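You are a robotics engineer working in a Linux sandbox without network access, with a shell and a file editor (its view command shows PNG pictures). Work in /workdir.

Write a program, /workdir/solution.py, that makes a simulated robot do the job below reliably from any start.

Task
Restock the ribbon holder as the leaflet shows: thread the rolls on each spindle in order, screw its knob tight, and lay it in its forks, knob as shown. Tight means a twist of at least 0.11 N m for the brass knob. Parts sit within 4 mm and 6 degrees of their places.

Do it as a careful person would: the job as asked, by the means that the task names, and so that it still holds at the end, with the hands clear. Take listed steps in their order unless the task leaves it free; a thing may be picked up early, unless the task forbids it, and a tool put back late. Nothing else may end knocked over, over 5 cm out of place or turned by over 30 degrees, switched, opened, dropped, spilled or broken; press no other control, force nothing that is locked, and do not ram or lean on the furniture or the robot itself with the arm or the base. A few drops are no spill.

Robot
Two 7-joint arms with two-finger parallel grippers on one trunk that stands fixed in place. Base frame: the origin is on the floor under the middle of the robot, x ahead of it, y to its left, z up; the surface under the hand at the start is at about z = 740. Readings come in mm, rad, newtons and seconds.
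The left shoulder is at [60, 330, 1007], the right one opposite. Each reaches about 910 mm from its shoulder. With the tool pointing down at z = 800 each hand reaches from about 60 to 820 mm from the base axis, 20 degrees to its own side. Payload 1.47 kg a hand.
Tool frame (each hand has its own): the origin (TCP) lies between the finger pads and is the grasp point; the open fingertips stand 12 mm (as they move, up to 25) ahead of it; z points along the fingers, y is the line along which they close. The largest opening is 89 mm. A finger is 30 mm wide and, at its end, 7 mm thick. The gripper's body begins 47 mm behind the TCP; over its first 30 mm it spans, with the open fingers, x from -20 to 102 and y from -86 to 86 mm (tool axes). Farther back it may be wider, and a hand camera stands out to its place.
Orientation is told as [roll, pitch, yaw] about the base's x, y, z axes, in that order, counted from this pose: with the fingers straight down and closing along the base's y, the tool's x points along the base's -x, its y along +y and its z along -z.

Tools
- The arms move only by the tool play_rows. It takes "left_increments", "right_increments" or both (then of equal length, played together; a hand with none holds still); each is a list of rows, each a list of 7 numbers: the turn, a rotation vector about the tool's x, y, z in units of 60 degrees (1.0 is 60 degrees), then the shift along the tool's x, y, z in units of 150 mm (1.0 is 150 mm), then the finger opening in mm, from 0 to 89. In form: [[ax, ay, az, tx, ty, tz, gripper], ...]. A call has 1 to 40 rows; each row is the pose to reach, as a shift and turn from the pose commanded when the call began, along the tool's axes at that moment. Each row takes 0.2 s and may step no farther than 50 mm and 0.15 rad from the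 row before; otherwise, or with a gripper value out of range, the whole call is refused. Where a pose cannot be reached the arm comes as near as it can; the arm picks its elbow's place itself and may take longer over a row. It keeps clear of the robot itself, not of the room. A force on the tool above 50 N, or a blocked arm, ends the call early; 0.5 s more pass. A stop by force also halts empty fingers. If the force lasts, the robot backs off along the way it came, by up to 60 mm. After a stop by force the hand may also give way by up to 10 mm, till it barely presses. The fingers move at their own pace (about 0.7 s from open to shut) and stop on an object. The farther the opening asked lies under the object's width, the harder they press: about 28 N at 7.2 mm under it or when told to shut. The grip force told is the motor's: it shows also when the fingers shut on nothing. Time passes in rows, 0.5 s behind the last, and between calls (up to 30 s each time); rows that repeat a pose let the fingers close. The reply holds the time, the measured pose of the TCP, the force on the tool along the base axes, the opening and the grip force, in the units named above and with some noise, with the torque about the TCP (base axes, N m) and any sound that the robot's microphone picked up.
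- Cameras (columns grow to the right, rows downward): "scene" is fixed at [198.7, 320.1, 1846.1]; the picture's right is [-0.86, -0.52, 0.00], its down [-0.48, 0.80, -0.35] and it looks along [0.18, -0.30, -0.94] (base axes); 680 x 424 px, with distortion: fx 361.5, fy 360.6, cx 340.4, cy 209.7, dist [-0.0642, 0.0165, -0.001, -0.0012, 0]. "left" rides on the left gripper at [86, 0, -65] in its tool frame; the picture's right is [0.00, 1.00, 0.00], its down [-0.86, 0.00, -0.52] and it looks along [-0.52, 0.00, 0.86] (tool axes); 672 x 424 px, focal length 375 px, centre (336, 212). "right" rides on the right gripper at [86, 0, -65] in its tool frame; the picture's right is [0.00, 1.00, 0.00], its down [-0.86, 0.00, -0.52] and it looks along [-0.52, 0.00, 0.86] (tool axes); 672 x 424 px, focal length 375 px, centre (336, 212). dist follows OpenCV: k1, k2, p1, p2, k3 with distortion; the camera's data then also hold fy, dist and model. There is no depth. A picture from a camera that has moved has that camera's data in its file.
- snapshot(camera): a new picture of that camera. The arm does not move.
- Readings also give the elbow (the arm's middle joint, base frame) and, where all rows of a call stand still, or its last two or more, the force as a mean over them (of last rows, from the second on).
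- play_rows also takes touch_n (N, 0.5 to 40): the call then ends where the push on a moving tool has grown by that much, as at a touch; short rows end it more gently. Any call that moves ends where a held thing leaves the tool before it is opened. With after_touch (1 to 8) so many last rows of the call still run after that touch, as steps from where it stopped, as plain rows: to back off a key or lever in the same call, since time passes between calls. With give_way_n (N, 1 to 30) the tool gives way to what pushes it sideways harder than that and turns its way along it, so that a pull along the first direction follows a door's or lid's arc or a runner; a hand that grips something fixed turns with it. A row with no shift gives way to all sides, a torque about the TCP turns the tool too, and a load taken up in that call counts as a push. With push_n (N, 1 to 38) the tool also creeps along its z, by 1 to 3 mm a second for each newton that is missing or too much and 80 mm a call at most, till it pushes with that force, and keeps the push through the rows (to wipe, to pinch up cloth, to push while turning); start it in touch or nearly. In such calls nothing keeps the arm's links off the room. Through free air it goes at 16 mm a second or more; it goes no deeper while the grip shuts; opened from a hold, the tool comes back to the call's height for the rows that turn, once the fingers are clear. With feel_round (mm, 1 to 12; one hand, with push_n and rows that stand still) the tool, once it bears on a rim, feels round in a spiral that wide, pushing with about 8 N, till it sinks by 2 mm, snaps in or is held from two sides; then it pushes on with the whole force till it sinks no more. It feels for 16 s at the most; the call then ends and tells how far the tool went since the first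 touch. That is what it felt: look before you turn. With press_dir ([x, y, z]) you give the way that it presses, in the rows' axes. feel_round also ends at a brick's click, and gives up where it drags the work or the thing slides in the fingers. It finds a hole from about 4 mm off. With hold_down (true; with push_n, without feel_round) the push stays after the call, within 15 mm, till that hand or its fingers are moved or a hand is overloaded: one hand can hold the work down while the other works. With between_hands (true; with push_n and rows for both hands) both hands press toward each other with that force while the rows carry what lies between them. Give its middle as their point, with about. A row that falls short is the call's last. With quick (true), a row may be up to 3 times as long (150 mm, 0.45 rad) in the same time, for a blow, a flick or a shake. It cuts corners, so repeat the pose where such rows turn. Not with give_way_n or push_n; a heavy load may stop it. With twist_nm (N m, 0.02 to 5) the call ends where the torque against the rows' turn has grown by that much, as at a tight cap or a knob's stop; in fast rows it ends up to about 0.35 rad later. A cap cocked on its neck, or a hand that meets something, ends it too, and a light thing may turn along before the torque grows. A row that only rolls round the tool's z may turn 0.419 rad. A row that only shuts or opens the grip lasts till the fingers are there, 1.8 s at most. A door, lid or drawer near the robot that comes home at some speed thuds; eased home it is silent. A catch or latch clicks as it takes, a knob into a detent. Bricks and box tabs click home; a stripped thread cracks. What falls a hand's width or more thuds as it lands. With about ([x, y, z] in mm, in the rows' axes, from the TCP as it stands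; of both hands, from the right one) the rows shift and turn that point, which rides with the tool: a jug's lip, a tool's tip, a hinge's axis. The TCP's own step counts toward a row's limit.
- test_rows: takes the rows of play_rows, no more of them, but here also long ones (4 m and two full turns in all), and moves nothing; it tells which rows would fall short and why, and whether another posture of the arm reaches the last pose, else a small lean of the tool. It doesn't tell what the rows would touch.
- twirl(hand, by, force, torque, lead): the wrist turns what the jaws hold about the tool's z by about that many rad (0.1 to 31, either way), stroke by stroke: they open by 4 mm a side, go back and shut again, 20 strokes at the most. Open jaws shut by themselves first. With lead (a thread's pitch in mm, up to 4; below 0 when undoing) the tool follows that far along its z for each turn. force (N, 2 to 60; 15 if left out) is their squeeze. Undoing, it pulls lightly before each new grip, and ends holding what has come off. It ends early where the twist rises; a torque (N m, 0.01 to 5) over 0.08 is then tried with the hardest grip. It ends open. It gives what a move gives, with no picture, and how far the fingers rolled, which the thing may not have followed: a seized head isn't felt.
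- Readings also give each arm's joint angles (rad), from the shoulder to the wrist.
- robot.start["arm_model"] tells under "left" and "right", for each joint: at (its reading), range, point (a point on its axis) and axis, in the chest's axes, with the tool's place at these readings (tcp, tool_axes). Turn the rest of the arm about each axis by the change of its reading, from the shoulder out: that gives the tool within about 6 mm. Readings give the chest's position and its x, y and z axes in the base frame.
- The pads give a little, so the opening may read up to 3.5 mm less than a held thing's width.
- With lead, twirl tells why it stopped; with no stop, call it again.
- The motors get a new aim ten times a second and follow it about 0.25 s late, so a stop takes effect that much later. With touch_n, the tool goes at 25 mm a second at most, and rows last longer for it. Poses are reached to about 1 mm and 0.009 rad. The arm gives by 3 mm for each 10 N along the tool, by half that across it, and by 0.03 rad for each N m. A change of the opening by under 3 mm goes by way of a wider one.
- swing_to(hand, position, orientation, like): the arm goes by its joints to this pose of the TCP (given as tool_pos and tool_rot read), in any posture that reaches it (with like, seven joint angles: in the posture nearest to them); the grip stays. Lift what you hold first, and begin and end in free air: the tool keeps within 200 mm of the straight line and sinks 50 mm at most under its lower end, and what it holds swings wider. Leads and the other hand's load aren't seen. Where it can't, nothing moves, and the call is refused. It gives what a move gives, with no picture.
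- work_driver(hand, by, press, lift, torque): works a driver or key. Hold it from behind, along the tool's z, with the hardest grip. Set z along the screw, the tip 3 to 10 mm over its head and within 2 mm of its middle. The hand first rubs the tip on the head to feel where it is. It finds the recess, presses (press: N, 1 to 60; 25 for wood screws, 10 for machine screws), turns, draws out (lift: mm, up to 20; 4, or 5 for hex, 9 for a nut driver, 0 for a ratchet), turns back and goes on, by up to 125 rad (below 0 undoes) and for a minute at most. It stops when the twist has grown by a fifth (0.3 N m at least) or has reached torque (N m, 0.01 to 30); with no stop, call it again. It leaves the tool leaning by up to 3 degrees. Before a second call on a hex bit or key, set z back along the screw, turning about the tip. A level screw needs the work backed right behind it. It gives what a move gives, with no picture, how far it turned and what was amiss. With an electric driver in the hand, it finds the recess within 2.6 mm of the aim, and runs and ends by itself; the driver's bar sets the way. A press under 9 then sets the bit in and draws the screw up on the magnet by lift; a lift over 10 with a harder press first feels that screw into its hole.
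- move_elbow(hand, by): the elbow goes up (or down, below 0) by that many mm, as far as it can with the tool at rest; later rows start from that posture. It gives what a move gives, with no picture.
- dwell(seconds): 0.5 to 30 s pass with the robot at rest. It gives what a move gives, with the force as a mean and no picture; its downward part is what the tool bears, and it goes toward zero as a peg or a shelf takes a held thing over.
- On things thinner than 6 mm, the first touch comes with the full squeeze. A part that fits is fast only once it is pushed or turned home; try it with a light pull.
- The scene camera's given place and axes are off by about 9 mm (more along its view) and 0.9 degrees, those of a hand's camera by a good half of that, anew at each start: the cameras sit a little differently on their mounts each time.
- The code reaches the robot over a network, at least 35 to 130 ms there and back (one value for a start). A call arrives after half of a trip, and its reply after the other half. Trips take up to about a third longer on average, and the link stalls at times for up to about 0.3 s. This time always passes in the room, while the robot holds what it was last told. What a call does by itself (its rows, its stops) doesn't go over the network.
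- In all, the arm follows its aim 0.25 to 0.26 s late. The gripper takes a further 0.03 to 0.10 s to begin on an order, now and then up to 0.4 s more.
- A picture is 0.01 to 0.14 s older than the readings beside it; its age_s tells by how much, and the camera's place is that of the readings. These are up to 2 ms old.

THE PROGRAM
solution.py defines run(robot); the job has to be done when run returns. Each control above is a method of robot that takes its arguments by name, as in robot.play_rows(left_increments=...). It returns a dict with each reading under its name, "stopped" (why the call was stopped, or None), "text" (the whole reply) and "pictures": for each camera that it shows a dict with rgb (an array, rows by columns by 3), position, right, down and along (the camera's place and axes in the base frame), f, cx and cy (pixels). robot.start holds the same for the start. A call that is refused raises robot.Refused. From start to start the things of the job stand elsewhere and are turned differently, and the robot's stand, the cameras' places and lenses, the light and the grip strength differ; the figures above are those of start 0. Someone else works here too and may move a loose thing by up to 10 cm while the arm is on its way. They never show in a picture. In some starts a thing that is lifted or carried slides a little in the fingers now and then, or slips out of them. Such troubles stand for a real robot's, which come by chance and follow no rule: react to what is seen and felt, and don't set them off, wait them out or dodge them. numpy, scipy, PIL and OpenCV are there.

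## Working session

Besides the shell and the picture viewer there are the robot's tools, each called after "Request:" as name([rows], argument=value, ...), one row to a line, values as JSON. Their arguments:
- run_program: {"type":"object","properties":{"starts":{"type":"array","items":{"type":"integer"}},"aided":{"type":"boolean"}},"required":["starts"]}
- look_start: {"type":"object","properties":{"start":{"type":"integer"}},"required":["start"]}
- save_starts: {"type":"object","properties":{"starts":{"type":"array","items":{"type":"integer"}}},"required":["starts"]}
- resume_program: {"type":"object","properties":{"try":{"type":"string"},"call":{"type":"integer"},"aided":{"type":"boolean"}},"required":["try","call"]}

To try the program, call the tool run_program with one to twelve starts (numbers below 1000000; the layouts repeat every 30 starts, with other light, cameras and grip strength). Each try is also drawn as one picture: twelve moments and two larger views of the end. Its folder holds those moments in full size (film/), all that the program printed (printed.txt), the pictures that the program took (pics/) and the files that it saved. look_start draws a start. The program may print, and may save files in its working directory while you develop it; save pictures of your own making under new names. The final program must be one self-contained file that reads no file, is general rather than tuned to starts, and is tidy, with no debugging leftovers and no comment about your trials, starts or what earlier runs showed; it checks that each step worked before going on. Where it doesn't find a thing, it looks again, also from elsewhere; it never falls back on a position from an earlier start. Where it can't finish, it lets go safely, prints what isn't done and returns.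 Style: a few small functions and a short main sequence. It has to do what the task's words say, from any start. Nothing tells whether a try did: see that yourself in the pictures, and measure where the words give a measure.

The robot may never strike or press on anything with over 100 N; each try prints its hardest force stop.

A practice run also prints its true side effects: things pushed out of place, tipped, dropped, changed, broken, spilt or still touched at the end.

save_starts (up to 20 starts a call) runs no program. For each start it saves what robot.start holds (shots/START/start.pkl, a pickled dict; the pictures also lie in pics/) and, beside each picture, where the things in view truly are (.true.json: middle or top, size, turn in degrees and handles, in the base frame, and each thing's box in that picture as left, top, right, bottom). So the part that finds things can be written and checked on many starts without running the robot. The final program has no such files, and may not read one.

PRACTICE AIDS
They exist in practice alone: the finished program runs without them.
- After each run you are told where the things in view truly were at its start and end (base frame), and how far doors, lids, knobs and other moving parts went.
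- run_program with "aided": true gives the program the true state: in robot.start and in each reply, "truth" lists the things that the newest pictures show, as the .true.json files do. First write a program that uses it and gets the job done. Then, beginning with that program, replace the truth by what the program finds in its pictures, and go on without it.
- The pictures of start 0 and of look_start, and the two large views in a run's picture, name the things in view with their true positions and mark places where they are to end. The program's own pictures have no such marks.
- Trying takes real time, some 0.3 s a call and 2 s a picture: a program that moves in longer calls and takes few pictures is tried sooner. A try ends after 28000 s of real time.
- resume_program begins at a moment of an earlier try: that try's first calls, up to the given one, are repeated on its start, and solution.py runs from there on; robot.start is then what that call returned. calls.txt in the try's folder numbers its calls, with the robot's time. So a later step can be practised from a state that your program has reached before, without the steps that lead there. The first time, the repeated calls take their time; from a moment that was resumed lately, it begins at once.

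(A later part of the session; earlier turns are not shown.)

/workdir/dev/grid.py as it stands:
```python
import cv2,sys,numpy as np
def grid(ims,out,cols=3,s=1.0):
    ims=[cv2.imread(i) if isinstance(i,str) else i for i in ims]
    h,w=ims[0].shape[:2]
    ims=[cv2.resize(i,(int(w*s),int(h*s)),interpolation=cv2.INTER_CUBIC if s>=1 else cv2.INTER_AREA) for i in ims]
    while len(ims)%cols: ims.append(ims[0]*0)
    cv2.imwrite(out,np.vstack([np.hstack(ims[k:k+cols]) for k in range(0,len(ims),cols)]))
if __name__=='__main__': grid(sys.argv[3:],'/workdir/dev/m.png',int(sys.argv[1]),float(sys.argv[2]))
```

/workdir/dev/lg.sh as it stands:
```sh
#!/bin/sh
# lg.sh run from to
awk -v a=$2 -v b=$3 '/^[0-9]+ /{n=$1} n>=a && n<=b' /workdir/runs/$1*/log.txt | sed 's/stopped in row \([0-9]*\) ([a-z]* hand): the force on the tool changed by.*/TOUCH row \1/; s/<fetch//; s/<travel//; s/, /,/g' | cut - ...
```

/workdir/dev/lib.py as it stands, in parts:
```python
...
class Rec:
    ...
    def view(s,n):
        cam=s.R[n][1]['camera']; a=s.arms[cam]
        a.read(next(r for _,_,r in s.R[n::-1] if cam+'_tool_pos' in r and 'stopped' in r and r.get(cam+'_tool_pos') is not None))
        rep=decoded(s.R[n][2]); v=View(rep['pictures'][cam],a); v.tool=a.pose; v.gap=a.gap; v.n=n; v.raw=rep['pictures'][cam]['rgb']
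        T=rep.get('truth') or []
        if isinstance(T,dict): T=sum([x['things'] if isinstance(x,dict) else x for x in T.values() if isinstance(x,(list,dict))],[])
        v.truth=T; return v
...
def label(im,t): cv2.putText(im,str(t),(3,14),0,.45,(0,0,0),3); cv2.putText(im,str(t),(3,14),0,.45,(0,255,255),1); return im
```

```bash
cd /workdir; dev/lg.sh 019_start34 362 408 200 | sed 's/ gap / g/; s/ q \[[^]]*\]//'; cd dev; cat > x9.py <<'E'
from lib import *
r=Rec(sys.argv[1]); a,b=map(int,sys.argv[2:4])
ims=[label(cv2.cvtColor(r.view(n).raw,cv2.COLOR_RGB2BGR),f'{n} {r.who[n][5:45]}') for n in r.who if a<=n<=b]
montage(ims,'m.png',int(sys.argv[4]) if len(sys.argv)>4 else 2,float(sys.argv[5]) if len(sys.argv)>5 else 1)
E
python3 x9.py 019_start34 385 408
```

```text
362 t842 l move<settle<touch<set_on_stud<put_knob_on<screw_knob 2 [620.2,14.0,975.1] F [-0.5,-1.2,-1.1] g31.7 ez 1211 
363 t843 l move<settle<touch<set_on_stud<put_knob_on<screw_knob 2 [621.7,14.2,973.9] F [0.0,0.4,-0.4] g31.7 ez 1211 
364 t844 l move<settle<touch<set_on_stud<put_knob_on<screw_knob 2 [620.3,15.3,974.8] F [-0.3,-0.1,-1.0] g31.7 ez 1212 
365 t845 l move<settle<touch<set_on_stud<put_knob_on<screw_knob 2 [621.2,14.4,973.5] F [-0.2,0.5,0.2] g31.7 ez 1212 
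366 t847 l move<touch<set_on_stud<put_knob_on<screw_knob 13 [621.8,14.7,966.4] F [-1.0,-0.6,0.5] g31.7 ez 1207 TOUCH row 8
367 t912 l screw_knob 0 [622.9,16.5,964.0] F [0.1,0.0,-0.5] g47.5 ez 1201  fingers rolled: 19.548 strokes: 7
368 t973 l screw_knob 0 [622.6,18.9,963.8] F [0.0,0.6,-0.2] g47.5 ez 1203  fingers rolled: 15.708 strokes: 6
369 t998 l screw_knob 0 [622.4,18.6,964.4] F [0.0,0.5,0.6] g47.5 ez 1211 the twist at the wrist rose to the torque asked for fingers rolled: 2.478 strokes: 3
370 t999 l grip<screw_knob 2 [622.4,18.6,964.4] F [-0.3,-0.3,0.4] g49.4 ez 1211 
371 t1000 l move<screw_knob 4 [620.6,20.2,1012.7] F [0.3,-0.3,1.3] g49.4 ez 1210 
!!! screw_knob: the knob did not come tight
372 t1006 l fly<look_at<look_round<has_knob<screw_knob 24 [555.2,-37.7,1068.2] F [0.0,-0.5,-1.0] g49.4 ez 1286 
373 snapshot look<look_at<look_round<has_knob<screw_knob
374 t1008 l fly<look_at<look_round<has_knob<screw_knob 6 [557.1,61.1,1067.4] F [0.9,0.0,0.3] g49.4 ez 1300 
375 snapshot look<look_at<look_round<has_knob<screw_knob
    shows knob brown True
    shows knob brown True
376 t1011 l fly<reach_knob<screw_knob 10 [612.2,14.8,1017.3] F [0.3,0.4,-1.0] g47.8 ez 1216 
377 t1014 l move<reach_knob<screw_knob 7 [621.2,13.9,963.3] F [0.2,-0.8,-0.3] g47.8 ez 1206 
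378 t1015 l move<settle<reach_knob<screw_knob 2 [621.0,12.1,962.4] F [-0.6,0.5,-0.3] g47.8 ez 1210 
379 t1016 l move<settle<reach_knob<screw_knob 2 [620.5,11.6,962.7] F [0.0,-0.4,0.0] g47.8 ez 1210 
380 t1017 l move<settle<reach_knob<screw_knob 2 [619.0,11.6,962.7] F [0.2,0.3,0.0] g47.8 ez 1210 
381 t1018 l move<settle<reach_knob<screw_knob 2 [619.8,12.4,962.5] F [0.6,0.1,-0.3] g47.8 ez 1210 
382 t1030 l screw_knob 0 [620.3,13.1,962.5] F [-0.1,0.1,-0.2] g47.8 ez 1213 the twist at the wrist rose to the torque asked for fingers rolled: 0.035 strokes: 2
383 t1031 l grip<screw_knob 2 [620.3,13.1,962.5] F [0.0,-0.3,0.7] g49.6 ez 1213 
384 t1032 l move<screw_knob 4 [618.9,14.4,1011.2] F [-0.9,-0.2,0.3] g49.6 ez 1210 
385 t1038 l fly<take<lay_spindle 19 [563.3,32.3,843.0] F [-0.2,0.0,0.2] g73.5 ez 1231 
386 t1041 l move<take<lay_spindle 7 [615.9,13.7,842.3] F [-0.3,-0.4,-0.6] g73.5 ez 1214 
387 t1042 l grip<take<lay_spindle 2 [615.9,13.9,842.7] F [0.6,1.5,0.6] g56.8 ez 1215 
388 t1044 l move<take<lay_spindle 5 [614.6,13.8,867.1] F [0.0,-0.3,-3.6] g56.8 ez 1228 
389 t1050 l fly<lay_spindle 24 [812.0,62.1,871.3] F [1.3,-1.5,-4.6] g56.8 ez 1132 
390 snapshot look<check_hold<lay_spindle
    best_trace assembly [-2.  -1.9  1.8  0.   0.   0. ] 0.79 at [811.8 165.  867.4]
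391 t1052 l move<settle<lay_spindle 2 [809.4,65.0,870.2] F [-0.6,0.0,-4.3] g56.8 ez 1132 
392 t1053 l move<settle<lay_spindle 2 [809.8,65.3,868.7] F [0.7,0.3,-3.8] g56.8 ez 1132 
393 t1054 l move<settle<lay_spindle 2 [809.4,64.0,868.3] F [-0.7,0.8,-3.0] g56.8 ez 1133 
394 t1055 l move<settle<lay_spindle 2 [810.4,65.2,870.5] F [0.5,-0.2,-4.2] g56.8 ez 1135 
395 t1056 l move<settle<lay_spindle 2 [809.8,64.1,868.9] F [0.4,0.5,-4.3] g56.8 ez 1127 
396 t1060 l move<lay_spindle 19 [810.3,63.4,839.8] F [0.4,0.7,-0.7] g56.8 ez 1121 TOUCH row 18
397 t1062 l grip<release<lay_spindle 2 [810.3,63.4,839.8] F [-0.7,-0.3,-1.7] g71.8 ez 1121 
398 t1063 l move<release<lay_spindle 2 [810.3,63.4,839.8] F [-0.4,-0.2,-0.3] g71.8 ez 1121 
399 t1066 l move<close_gap<lay_spindle 7 [809.6,8.7,838.7] F [0.6,0.2,-0.1] g71.8 ez 1091 
400 t1067 l move<settle<close_gap<lay_spindle 2 [810.0,7.9,840.6] F [0.1,-0.1,0.2] g71.8 ez 1089 
401 t1068 l grip<close_gap<lay_spindle 2 [809.9,8.0,839.5] F [0.3,0.8,-0.6] g57.4 ez 1088 
402 t1069 l move<close_gap<lay_spindle 3 [810.6,10.7,841.0] F [-1.7,0.4,0.1] g57.4 ez 1090 
403 t1070 l grip<close_gap<lay_spindle 2 [810.9,11.4,840.8] F [-0.3,0.1,0.1] g72.3 ez 1091 
404 t1072 l move<lay_spindle 4 [809.3,13.9,911.8] F [0.6,0.5,-0.3] g72.3 ez 1121 
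405 t1076 l fly<look_at<look_round<lies_in_forks<lay_spindle 18 [758.9,68.5,1033.7] F [0.3,-0.4,1.0] g72.3 ez 1225 
406 snapshot look<look_at<look_round<lies_in_forks<lay_spindle
407 t1078 l fly<look_at<look_round<lies_in_forks<lay_spindle 7 [651.1,68.8,1035.2] F [-0.2,-0.6,-0.1] g72.3 ez 1278 
408 snapshot look<look_at<look_round<lies_in_forks<lay_spindle
    locate assembly True (array([811.9, 64.1,831.3]),array([-0. ,-1. , 0.1]))
!!! lay_spindle: the spindle does not lie in its forks
```

View /workdir/dev/m.png

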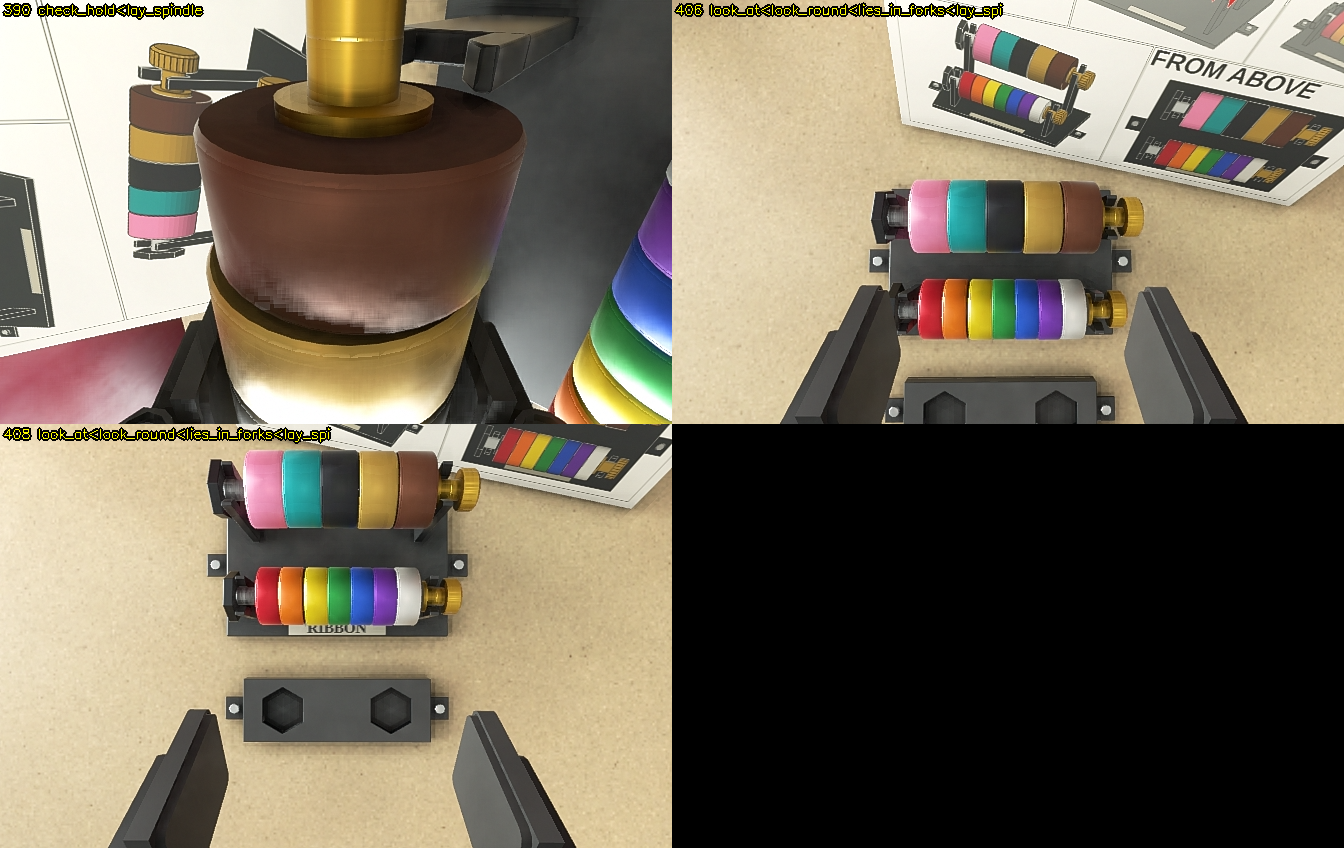

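```bash
cd /workdir && ls && wc -l src/*.py && cat build.sh && cat dev/lg.sh && cat dev/ed.py && ls dev && ls -d */ | head -50
```

```text
__pycache__
build.sh
dev
old
pics
runs
shots
solution.py
src
start0
  212 src/a_motion.py
  125 src/b_vision.py
  245 src/c_parts.py
   69 src/d_bench.py
  129 src/e_cell.py
  145 src/f_plan.py
  137 src/g_hand.py
  255 src/h_job.py
 1317 total
#!/bin/sh
cd /workdir; if [ "$1" = final ]; then cat src/*.py > solution.py; else cat src/*.py dev/wrap.py > solution.py; fi
python3 -m py_compile solution.py && (python3 -m pyflakes solution.py 2>/dev/null; true)
#!/bin/sh
# lg.sh run from to
awk -v a=$2 -v b=$3 '/^[0-9]+ /{n=$1} n>=a && n<=b' /workdir/runs/$1*/log.txt | sed 's/stopped in row \([0-9]*\) ([a-z]* hand): the force on the tool changed by.*/TOUCH row \1/; s/<fetch//; s/<travel//; s/, /,/g' | cut -c1-${4:-210}
def sub(f,a,b):
    f='/workdir/'+f; s=open(f).read(); assert a in s,(f,a); open(f,'w').write(s.replace(a,b))
def cut(f,a,b,new):
    f='/workdir/'+f; s=open(f).read(); i=s.index(a); j=s.index(b,i) if b else len(s); open(f,'w').write(s[:i]+new+s[j:])
A,B,C,D,E,F,G,H=['src/'+n+'.py' for n in 'a_motion b_vision c_parts d_bench e_cell f_plan g_hand h_job'.split()]
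W='dev/wrap.py'
a1.py
base.py
bench.pkl
cal.pkl
cal1.py
cal3.pkl
col.pkl
ed.py
geo.py
grid.py
kin.py
layouts.pkl
lg.sh
lib.py
m.png
m1.png
m2.png
m2.py
m3.py
mont.py
o1.txt
o2.txt
reach.py
show.py
t1.py
t10.py
t11.py
t2.py
t3.py
t4.py
t5.py
t6.py
t7.py
t8.py
t9.py
v1.py
v2.py
v3.py
v4.py
v5.py
v6.py
v7.py
w1.py
w2.py
w3.py
w4.py
w5.py
w6.py
w7.py
w8.py
wrap.py
x1.py
x2.py
x3.py
x4.py
x5.py
x6.py
x7.py
x8.py
x9.py
z.png
__pycache__/
dev/
old/
pics/
runs/
shots/
src/
start0/
```

```bash
cd /workdir && cat src/a_motion.py src/b_vision.py
```

```text
"""Restocks the ribbon holder: seats both spindles in their sockets, then for each one threads its rolls,
screws its knob tight and lays it in its forks. Lengths are in mm, poses are 4 x 4 matrices in the base frame."""
import cv2
import numpy as np
from scipy.optimize import least_squares
from scipy.spatial.transform import Rotation as Rot

X, Y, Z = np.eye(3)
inv, norm = np.linalg.inv, np.linalg.norm


class Mishap(Exception):
    """A step went wrong and may be tried again."""


class Unfinished(Exception):
    """A step can't be done."""


# ---------------------------------------------------------------- geometry

def unit(v):
    return np.asarray(v, float) / norm(v)


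def turn(axis, degrees):
    return Rot.from_rotvec(np.radians(degrees) * np.asarray(axis, float)).as_matrix()


def upright(axis):
    """The least rotation that takes the base's z to this axis."""
    side = np.cross(Z, axis)
    return turn(unit(side) if norm(side) > 1e-9 else X, np.degrees(np.arctan2(norm(side), axis[2])))


def frame(point=(0, 0, 0), axes=np.eye(3)):
    pose = np.eye(4)
    pose[:3, :3], pose[:3, 3] = axes, point
    return pose


def place(pose, points):
    return np.asarray(points, float) @ pose[:3, :3].T + pose[:3, 3]


def shifted(pose, by):
    return frame(pose[:3, 3] + by, pose[:3, :3])


def raised(pose, z):
    return shifted(pose, max(z - pose[2, 3], 0) * Z)


def spun(pose, degrees):
    return pose @ frame(axes=turn(Z, degrees))


def twist(pose, six):
    """A pose shifted and turned a little, along its own axes."""
    return pose @ frame(six[:3], Rot.from_rotvec(six[3:]).as_matrix())


def difference(a, b):
    """The twist that takes one pose to another."""
    step = inv(a) @ b
    return np.r_[step[:3, 3], Rot.from_matrix(step[:3, :3]).as_rotvec()]


def line(a, b, step=40):
    six = difference(a, b)
    count = int(max(norm(six[:3]) / step, norm(six[3:]) / 0.14)) + 1
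    return [twist(a, six * k / count) for k in range(1, count + 1)]


def circle(radius, z, count=48):
    angles = np.linspace(0, 2 * np.pi, count, endpoint=False)
    return np.c_[radius * np.cos(angles), radius * np.sin(angles), np.full(count, z)]


def corners(boxes):
    picks = np.array(np.meshgrid([0, 1], [0, 1], [0, 1])).reshape(3, 8).T
    return np.where(picks, boxes[:, None, 1], boxes[:, None, 0])


def filled(low, high, spacing=11):
    """Points all through a box."""
    spans = [np.linspace(a, b, int((b - a) / spacing) + 2) for a, b in zip(low, high)]
    return np.stack(np.meshgrid(*spans), -1).reshape(-1, 3)


# ---------------------------------------------------------------- the arms

DOWN = np.diag([-1.0, 1.0, -1.0])
CAMERA, ALONG = np.array([86, 0, -65.0]), unit([-0.52, 0, 0.86])
MOST_STRETCH = 616


def tool(heading, tilt):
    """Tool axes with the camera toward this heading, and raised by this tilt (degrees)."""
    return turn(Z, heading - 180) @ turn(Y, tilt) @ DOWN


def finger_reach(gap):
    """How far the fingertips stand ahead of the TCP at this opening."""
    return np.sqrt(55 ** 2 - (gap / 2 - 9) ** 2) - 30


def gripper_boxes(gap):
    """The hand as boxes (low corner, high corner) in the tool frame; the first four are the fingers."""
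    tip, y = finger_reach(gap), gap / 2
    boxes = [[(-15, y, tip - 18), (15, y + 8, tip)], [(-15, y, -50), (15, y + 18, tip - 18)]]
    boxes += [[(a[0], -b[1], a[2]), (b[0], -a[1], b[2])] for a, b in boxes]
    return np.array(boxes + [[(-20, -y - 42, -95), (20, y + 42, -47)], [(-30, -56, -125), (30, 56, -85)],
                             [(-46, -56, -300), (46, 56, -125)], [(30, -15, -130), (90, 15, -88)],
                             [(76, -15, -100), (112, 15, -60)]], float)


class Arm:
    def __init__(self, robot, side):
        self.robot, self.side, self.sign = robot, side, 1 if side == "left" else -1
        model = robot.start["arm_model"][side]
        self.shoulder = np.add(model["point"][0], robot.start["chest position"])
        self.roll_sign = np.sign(np.dot(model["axis"][6], model["tool_axes"][2]))
        self.opening, self.parked, self.balks = 89, False, 0
        self.load = self.in_hand = None  # the part held, and its pose in the tool frame
        self.mount, self.table_tint, self.bench = np.zeros(6), None, None  # as this arm's camera finds them
        self.read(robot.start)

    def read(self, reply):
        def get(name):
            return reply[f"{self.side}_{name}"]
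        self.pose = frame(get("tool_pos"), Rot.from_euler("xyz", get("tool_rot")).as_matrix() @ DOWN)
        self.gap, self.joints, self.stopped = get("finger_gap"), get("joint angles"), reply["stopped"]

    @property
    def askew(self):
        """Whether the elbow has wandered round the shoulder, or the wrist has turned over."""
        return abs(self.joints[2]) > 0.9 or abs(self.joints[4]) > 2 or self.joints[5] < 0

    def stretch(self, pose):
        """The distance from shoulder to wrist that a pose needs."""
        wrist = (place(pose, [0, 0, -247]) - self.shoulder) @ pose[:3, :3]
        return np.hypot(np.hypot(wrist[0], wrist[1]) - 76, wrist[2])

    def within_reach(self, pose):
        inward = unit((self.shoulder - pose[:3, 3]) * [1, 1, 0])
        for _ in range(4):
            pose = shifted(pose, max(self.stretch(pose) - MOST_STRETCH - 2, 0) * inward)
        return pose

    def polar(self, pose):
        """A pose as distance, bearing and height from the shoulder, the tool's lean and its roll."""
        x, y, z = pose[:3, 3] - self.shoulder
        bearing = np.degrees(np.arctan2(y, x))
        axes = turn(Z, -bearing) @ pose[:3, :3]
        lean = upright(-axes[:, 2])
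        camera = lean.T @ axes[:, 0]
        return np.array([np.hypot(x, y), bearing, z, *Rot.from_matrix(lean).as_rotvec()[:2],
                         np.degrees(np.arctan2(camera[1], camera[0]))])

    def unpolar(self, distance, bearing, z, lean_x, lean_y, roll):
        outward, lean = turn(Z, bearing), Rot.from_rotvec([lean_x, lean_y, 0]).as_matrix()
        return frame(self.shoulder + outward @ [distance, 0, z], outward @ lean @ tool(roll, 0))

    def arc(self, start, goal, step=40):
        """Poses on an arc round the shoulder that never winds the wrist up."""
        a, b = self.polar(start), self.polar(goal)
        if abs(a[5]) > 90 and a[5] * self.roll_sign * self.joints[6] > 0 and abs(self.joints[6]) > 1.5:
            a[5] -= 360 * np.sign(a[5])
        d = b - a
        length = norm([d[0], np.radians(d[1]) * max(a[0], b[0]), d[2]])
        count = int(max(length / step, (norm(d[3:5]) + np.radians(abs(d[5]) + abs(d[1]))) / 0.14)) + 1
        return [self.unpolar(*a + d * k / count) for k in range(1, count + 1)]

    def play(self, poses, **options):
        """Plays poses as rows; tells whether they all ran."""
        for k in range(0, len(poses), 40):
            steps = [difference(self.pose, pose) for pose in poses[k:k + 40]]
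            rows = [[*s[3:] / np.radians(60), *s[:3] / 150, self.opening] for s in steps]
            self.read(self.robot.play_rows(**{self.side + "_increments": rows}, **options))
            self.check_load()
            if self.stopped:
                return False
        return True

    def check_load(self):
        if self.load and (self.gap < self.load.width - 7 or "left the" in str(self.stopped)):
            part, self.load = self.load, None
            part.pose, part.lost, part.dropped = self.pose @ self.in_hand, True, True
            raise Mishap(f"the {part.name} slipped out of the fingers")

    def move(self, goal, step=40, **options):
        return self.play(line(self.pose, goal, step) + [goal], **options)

    def settle(self, goal, point=(0, 0, 0), tolerance=0.5):
        """Moves until a point of the tool reads as it would at the goal."""
        for _ in range(5):
            if norm((place(goal, point) - place(self.pose, point)) * [1, 1, 0.5]) < tolerance:
                return
            self.move(goal)

    def swing(self, pose, joints):
        angles = Rot.from_matrix(pose[:3, :3] @ DOWN).as_euler("xyz")
        self.read(self.robot.swing_to(hand=self.side, position=list(pose[:3, 3]), orientation=list(angles), like=joints))
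        self.check_load()

    def grip(self, opening):
        self.opening = opening
        self.play([self.pose] * 2)

    def look(self):
        return View(self.robot.snapshot(camera=self.side)["pictures"][self.side], self)


# ---------------------------------------------------------------- pictures

class View:
    """A hand camera's picture; what the fingers hide is NaN."""

    def __init__(self, picture, arm):
        axes = np.array([picture["right"], picture["down"], picture["along"]]).T
        self.told, self.arm = frame(picture["position"], Rot.from_matrix(axes).as_matrix()), arm
        self.f, self.centre = picture["f"], np.array([picture["cx"], picture["cy"]]) - 0.5
        self.image = picture["rgb"].astype(np.float32)
        self.image[self.covered(place(arm.pose, corners(gripper_boxes(arm.gap)[:4])), 19)] = np.nan

    @property
    def pose(self):
        return twist(self.told, self.arm.mount)

    def project(self, points, pose=None):
        pose = self.pose if pose is None else pose
        local = (points - pose[:3, 3]) @ pose[:3, :3]
        return np.clip(local[..., :2] / np.maximum(local[..., 2:], 1) * self.f + self.centre, -9999, 9999)

    def hit(self, point, z):
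        """Where the ray through a point meets this height."""
        eye = self.pose[:3, 3]
        return eye + (point - eye) * (z - eye[2]) / (point[2] - eye[2])

    def covered(self, solids, margin=7):
        """Which pixels show these convex solids."""
        mask = np.zeros(self.image.shape[:2], np.uint8)
        for points in solids:
            cv2.fillConvexPoly(mask, cv2.convexHull(self.project(points).astype(np.int32)), 1)
        return cv2.dilate(mask, np.ones((margin, margin))) > 0

    def sample(self, points, image=None):
        """The picture (or a map of its size) at a two-dimensional array of points."""
        pixels = self.project(points).astype(np.float32)
        return cv2.remap(self.image if image is None else image, pixels[..., 0], pixels[..., 1],
                         cv2.INTER_LINEAR, borderValue=(np.nan,) * 3)


def lightness(colours):
    return np.log(colours.min(-1) + 40)


def darkness(colours):
    return -np.log(np.maximum(colours[..., 0] - 0.6 * colours[..., 2], 0) + 50)


def brassiness(colours):
    return np.log((colours[..., 0] + 20) / (colours[..., 2] + 20))


def tint(colours):
    logs = np.log(colours + 12)
    return logs - logs.mean(-1, keepdims=True)


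def round_edge(radius, z, inward=False, facing=0):
    """Rows of point, normal toward the darker side, and which way that must face to be seen."""
    return np.c_[circle(radius, z), circle(-1 if inward else 1, 0), np.full(48, facing)]


def find_edges(view, pose, outline, feature, reach):
    """Where the feature falls along each normal: the points, the planes through their rays, and a weight."""
    points, normals = place(pose, outline[:, :3]), outline[:, 3:6] @ pose[:3, :3].T
    eye = view.pose[:3, 3]
    pixel = norm(eye - pose[:3, 3]) / view.f
    steps = np.arange(-reach - pixel, reach + pixel * 1.01, pixel / 4)
    profile = feature(view.sample(points[:, None] + steps[:, None] * normals[:, None]))
    fall = np.nan_to_num(cv2.GaussianBlur(profile[:, :-6] - profile[:, 6:], (5, 1), 0))
    best = np.clip(fall.argmax(1), 1, fall.shape[1] - 2)
    a, b, c = (fall[np.arange(len(best)), best + k] for k in (-1, 0, 1))
    offset = steps[best + 3] + pixel / 8 * np.clip((a - c) / np.minimum(a - 2 * b + c, -1e-6), -1, 1)
    found = points + offset[:, None] * normals
    planes = np.cross(found - eye, np.cross(pose[:3, 2], normals))
    planes /= norm(planes, axis=1, keepdims=True)
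    seen = (np.sum(normals * (eye - points), 1) * outline[:, 6] >= 0) & ~np.isnan(profile).any(1)
    return outline[seen, :3], found[seen], planes[seen], np.clip(b[seen], 0, 1) / pixel, np.full(seen.sum(), pixel)


def trace(views, pose, outline, feature, slack, reaches=(4, 2, 1)):
    """Fits an outline to the pictures' edges, within the slack of each of the pose's six freedoms.
    Returns the pose and the share of the outline in view that lies on an edge."""
    six, slack, share = np.zeros(6), np.array(slack, float), 0
    for reach in reaches:
        parts = [find_edges(view, twist(pose, six), outline, feature, reach) for view in views]
        local, found, planes, weight, pixel = (np.concatenate(column) for column in zip(*parts))
        if len(local) < 12:
            return pose, 0
        normals = planes @ pose[:3, :3]
        slopes = np.c_[normals, np.cross(Rot.from_rotvec(six[3:]).apply(local), normals)] * slack
        for scale in np.geomspace(reach, 0.4 * np.median(pixel), 6):
            miss = np.sum(planes * (found - place(twist(pose, six), local)), 1)
            w = 10 * weight ** 2 / (1 + (miss / scale) ** 2) ** 2
            so_far = six / np.maximum(slack, 1e-9)
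            six += slack * np.linalg.solve(slopes.T * w @ slopes + np.eye(6), slopes.T * w @ miss - so_far)
        on_edge = (abs(miss) < 0.7 * pixel + 0.2) & (weight * pixel > 0.08)
        share = on_edge.sum() / max(len(miss), len(outline) / 4)
    return twist(pose, six), share


def top_view(middle, half, z, step=2.0):
    xs, ys = (np.arange(-h, h + 1, step) + m for m, h in zip(middle, half))
    return np.stack(np.meshgrid(xs, ys, [z], indexing="ij"), -1)[:, :, 0]


def band_mean(image, inner, outer, step=2.0):
    """The mean over a ring round each point of a top view."""
    span = np.arange(-(outer // step), outer // step + 1) * step
    distance = np.hypot(span, span[:, None])
    kernel = ((distance >= inner) & (distance <= outer)).astype(np.float32)
    known = cv2.filter2D(np.isfinite(image).astype(np.float32), -1, kernel)
    total = cv2.filter2D(np.nan_to_num(image), -1, kernel)
    return np.where(known > 0.6 * kernel.sum(), total / (known + 1e-6), np.nan)


def peaks(score, grid, floor, apart=30, most=30):
    score, found = np.nan_to_num(score, nan=-9), []
    while len(found) < most and score.max() > floor:
        point = grid[np.unravel_index(score.argmax(), score.shape)]
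        found.append(point)
        score[norm(grid - point, axis=-1) < apart] = -9
    return found
```

```bash
cd /workdir && cat src/h_job.py
```

```text
# ---------------------------------------------------------------- the job

class Stack:
    """One spindle's share of the job: its rolls, its socket and its forks, and the parts joined so far."""

    def __init__(self, names, socket_y, forks):
        self.names, self.socket, self.forks = list(names), np.array([0, socket_y, SOCKET_FLOOR]), np.array(forks)
        self.parts, self.whole = [], None

    def at(self, z):
        return frame(self.socket + z * Z)

    @property
    def top(self):
        return COLLAR + sum(part.height for part in self.parts if part.kind == "roll")

    def add(self, cell, part, z):
        part.pose, part.lost, part.loose = cell.bench @ self.at(z), False, False
        self.parts.append(part)


def stands_in(cell, stack):
    """Whether two pictures show a spindle's stud upright over this socket."""
    tip = stack.socket + TIP * Z
    return all(stud_contrast(view, place(view.arm.bench, tip)) > 0.2 for view in look_round(cell, tip, 190))


def has_roll(view, stack, name):
    """Whether a picture from above shows this roll on the parts joined so far."""
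    face = place(view.arm.bench @ stack.at(stack.top + height(name)), circle(19, 0))
    return shows(view, face, name, stack.parts[-1].name)


def has_knob(cell, stack):
    """Whether two pictures show a knob on the stud."""
    head = stack.socket + np.vstack([circle(radius, SHOULDER + 30) for radius in (6, 10, 14)])
    return all(shows(view, place(view.arm.bench, head), "knob", stack.names[-1])
               for view in look_round(cell, head[0], 220))


def set_aside(cell, part, attempt):
    """Moves a part to bare table, well away from the sockets."""
    places = [goal for goal in free_places(cell, part, part.middle) if norm(goal.pose[:2, 3] / [95, 190]) > 1]
    goal = next((goal for goal in places if plan_grasp(cell, part, part.pose, goal, GRIPS[part.kind][2])), None)
    if goal:
        put_down(cell, fetch(cell, part, goal), goal)


def insert_hex(arm, socket):
    """Dips one flat of the hex into the socket, slides it to the wall, rights it and lowers it; tells if it sank."""
    lead = max((socket[:3, :3] @ turn(Z, a) @ X for a in range(30, 390, 60)), key=lambda flat: flat @ arm.pose[:3, 1])
    rim = socket[:3, 3] + (BLOCK[1][2] - SOCKET_FLOOR) * Z

    def held(ahead, z, lean):
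        tilt = turn(np.cross(Z, lead), lean)
        return frame(rim + lead * (20 + ahead) + z * Z - tilt @ lead * 20, tilt @ socket[:3, :3]) @ inv(arm.in_hand)

    arm.move(held(-2.5, 10, 8), 10)
    arm.settle(held(-2.5, 10, 8), arm.in_hand[:3, 3], 0.7)
    arm.move(held(-2.5, -6, 8), 1.5, touch_n=2)
    z = (place(arm.pose @ arm.in_hand, socket[:3, :3].T @ lead * 20) - rim)[2]
    arm.play([held(ahead, z, 8) for ahead in (-1, 0.5, 2)] + [held(2, z, lean) for lean in np.linspace(8, 0, 7)]
             + [held(2, z - 1.5, 0), held(0, z - 2, 0)])
    arm.move(held(0, -15, 0), 2, touch_n=4)
    return (arm.pose @ arm.in_hand - socket)[2, 3] < 3


def seat_spindle(cell, stack, attempt):
    spindle, goal = cell.nearest("spindle", place(cell.bench, stack.socket)), Goal(stack.at(0), 35)
    if spindle.lost and stands_in(cell, stack):
        return stack.add(cell, spindle, 0)
    arm = fetch(cell, spindle, goal)
    pose = aim(cell, arm, goal, 60)
    travel(cell, arm, shifted(pose, goal.lift * Z))
    if not insert_hex(arm, pose @ arm.in_hand):
        arm.move(shifted(pose, goal.lift * Z), 10)
        raise Mishap("the hex head did not sink into its socket")
    release(arm, 95)
    if not stands_in(cell, stack):
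        spindle.lost = spindle.dropped = True
        raise Mishap("the spindle does not stand in its socket")
    stack.add(cell, spindle, 0)


def slide_on(cell, arm, stack, goal):
    """Lowers the held roll along the spindle as far as the hand has room; tells whether it went on."""
    hover = shifted(aim(cell, arm, goal), goal.lift * Z)
    shaft, boxes = np.vstack(stack.parts[0].solids()), gripper_boxes(opening_for(arm.load))[4:]
    depth = max(d for d in np.linspace(0, goal.lift, 20) if d == 0 or clearance(shifted(hover, -d * Z), boxes, shaft) > 6)
    for offset in [np.zeros(3), *circle(2, 0, 4)]:
        arm.move(shifted(hover, offset))
        arm.settle(shifted(hover, offset), arm.in_hand[:3, 3], 0.8)
        arm.move(shifted(hover, offset - depth * Z), 5, touch_n=4)
        if place(inv(arm.bench @ stack.at(SHOULDER)) @ arm.pose, arm.in_hand[:3, 3])[2] < -8:
            return True
    arm.move(hover)
    return False


def thread_roll(cell, stack, name, attempt):
    roll, low = cell.loose(name)[0], max(stack.top + 1, TIP - 100)
    if roll.dropped and any(has_roll(view, stack, name) for view in look_round(cell, stack.socket + TIP * Z, 190)):
        return stack.add(cell, roll, stack.top)
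    goal = Goal(stack.at(low), TIP + 10 - low, stack.parts)
    arm = fetch(cell, roll, goal)
    travel(cell, arm, shifted(aim(cell, arm, goal), goal.lift * Z))
    check_hold(arm, (9, 9, 3, 0, 0, 0))
    if not slide_on(cell, arm, stack, goal):
        raise Mishap(f"the {name} roll does not go on the spindle")
    release(arm, CLEAR_Z - arm.pose[2, 3])
    if not has_roll(arm.look(), stack, name):
        roll.lost = roll.dropped = True
        raise Mishap(f"the {name} roll is not on the spindle")
    stack.add(cell, roll, stack.top)


def set_on_stud(arm, pose):
    """Feels for the stud's top with the knob's flange, then lowers the knob's hole on it; tells whether it sank."""
    def touch(offset):
        arm.move(shifted(arm.pose, max(pose[2, 3] + 8 - arm.pose[2, 3], 0) * Z))
        arm.move(shifted(pose, offset + 8 * Z))
        arm.settle(shifted(pose, offset + 8 * Z), arm.in_hand[:3, 3], 0.4)
        arm.move(shifted(arm.pose, -12 * Z), 1, touch_n=2.5)
        return arm.pose[2, 3]
    top = touch(8 * pose[:3, 1])
    return any(touch(offset) < top - 1.6 for offset in [np.zeros(3), *circle(1.5, 0, 6), *circle(3, 0, 8)])


def put_knob_on(cell, stack, knob):
    """Sets a knob on the stud; returns the arm that holds it there."""
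    goal = Goal(stack.at(TIP - 3), 12, stack.parts)
    arm = fetch(cell, knob, goal)
    travel(cell, arm, arm.within_reach(shifted(aim(cell, arm, goal), 55 * Z)))
    check_hold(arm, FLAT)
    pose = aim(cell, arm, goal)
    if not set_on_stud(arm, pose):
        arm.move(shifted(pose, 20 * Z))
        raise Mishap("the knob does not go on the stud")
    arm.load = None
    return arm


def reach_knob(cell, stack, knob):
    """Brings open fingers round a knob that is on the stud already; returns that arm."""
    goal = Goal(stack.at(SHOULDER + 3), 12, stack.parts)
    arm, grip = plan_direct(cell, knob, cell.bench @ goal.pose, goal)
    pose = best_spin(arm, knob, arm.bench @ goal.pose, grip, goal.lift, cell.obstacles(*stack.parts))[1]
    arm.opening, arm.in_hand = opening_for(knob), inv(grip)
    travel(cell, arm, approach(arm, knob, pose))
    if not arm.move(pose, 10, touch_n=4):
        raise Mishap("the fingers met something over the knob")
    arm.settle(pose)
    return arm


def screw_knob(cell, stack, attempt):
    knob = cell.nearest("knob", place(cell.bench, stack.socket + TIP * Z))
    arm = (reach_knob if knob.dropped and has_knob(cell, stack) else put_knob_on)(cell, stack, knob)
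    for _ in range(4):
        arm.read(arm.robot.twirl(hand=arm.side, by=25, lead=1.25, torque=0.16))
        if arm.stopped:
            break
    knob.pose, knob.dropped = arm.pose @ arm.in_hand, True
    tight = "torque asked for" in str(arm.stopped) and knob.pose[2, 3] < TABLE + SOCKET_FLOOR + SHOULDER + 3.5
    arm.grip(50)
    arm.move(arm.within_reach(shifted(arm.pose, 50 * Z)), 25)
    if not tight:
        raise Mishap("the knob did not come tight")
    stack.add(cell, knob, SHOULDER)
    stack.whole = Assembly(stack.parts[1:-1], cell.bench @ stack.at(0))
    cell.parts = [part for part in cell.parts if part not in stack.parts] + [stack.whole]


def close_gap(arm, whole):
    """Moves the open hand to the last roll of a spindle in its forks, and slides the rolls toward the hex head."""
    axis = whole.pose[:3, 2]
    pose = shifted(arm.pose, axis * ((place(whole.pose, (SHOULDER - 15) * Z) - arm.pose[:3, 3]) @ axis))
    if arm.move(pose, 10, touch_n=3):
        arm.settle(pose, tolerance=0.8)
        arm.grip(whole.width - 4)
        arm.move(shifted(arm.pose, (3 - whole.play) * axis), 1.5)
        arm.grip(whole.width + 14)


def lies_in_forks(cell, stack, goal):
    """Whether pictures show the full spindle at its place; where they show it elsewhere, that is noted."""
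    views = look_round(cell, stack.forks, 300, (0 * X, -120 * X))
    wanted, whole = views[0].arm.bench @ goal.pose, stack.whole
    if locate(cell, whole, views, near(cell, whole, 120)):
        ends = np.outer([COLLAR, SHOULDER], Z)
        return np.all(abs(place(whole.pose, ends) - place(wanted, ends)) < [6, 7, 9])
    return False


def lay_spindle(cell, stack, attempt):
    whole, goal = stack.whole, Goal(frame(np.add(stack.forks, FORKS_MIDDLE * Y), turn(X, 90)), 30)
    if whole.lost and has_knob(cell, stack):
        whole.pose, whole.lost = cell.bench @ stack.at(0), False
    if whole.lost:
        seek(cell, whole)
    arm, grip = plan_direct(cell, whole, whole.pose, goal)
    whole.pose = arm.bench @ inv(cell.bench) @ whole.pose
    take(cell, arm, whole, grip)
    arm.in_hand = arm.in_hand @ frame(-whole.play * whole.standing * Z)
    travel(cell, arm, shifted(aim(cell, arm, goal, 5), goal.lift * Z))
    check_hold(arm, (9, 9, 9, 0, 0, 0))
    pose = aim(cell, arm, goal, 5)
    arm.settle(shifted(pose, goal.lift * Z), tolerance=0.8)
    arm.move(shifted(pose, -6 * Z), 2, touch_n=6)
    release(arm, 0)
    if abs(arm.pose[2, 3] - pose[2, 3]) < 5:
        close_gap(arm, whole)
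    arm.move(shifted(arm.pose, 70 * Z), 25)
    if not lies_in_forks(cell, stack, goal):
        raise Mishap("the spindle does not lie in its forks")
    whole.loose = False


def plan_stacks(cell):
    """The two stacks, each at the socket on the side where its rolls lie."""
    narrow, wide = (np.mean([part.middle[1] for part in cell.parts if part.name in names and not part.lost])
                    for names in (NARROW, WIDE))
    side = SOCKET_Y if narrow > wide else -SOCKET_Y
    return [Stack(NARROW, side, FRONT_FORKS), Stack(WIDE, -side, BACK_FORKS)]


def restock(cell):
    achieve(cell, survey)
    stacks = plan_stacks(cell)
    for stack in stacks:
        missing = [part for part in cell.loose("spindle") if part.lost]
        if missing and stands_in(cell, stack):
            stack.add(cell, missing[0], 0)
    for knob in cell.loose("knob"):
        if not knob.lost and any(norm(knob.pose[:3, 3] - place(cell.bench, stack.socket)) < 90 for stack in stacks):
            achieve(cell, set_aside, knob)
    for stack in stacks:
        if not stack.parts:
            achieve(cell, seat_spindle, stack)
    for stack in stacks:
        for name in stack.names:
            achieve(cell, thread_roll, stack, name)
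        achieve(cell, screw_knob, stack)
        achieve(cell, lay_spindle, stack)


def run(robot):
    cell = Cell(robot)
    try:
        restock(cell)
    except Unfinished as reason:
        print(f"Stopped: {reason}. Not in place:", ", ".join(part.name for part in cell.parts if part.loose))
        let_go(cell)
```

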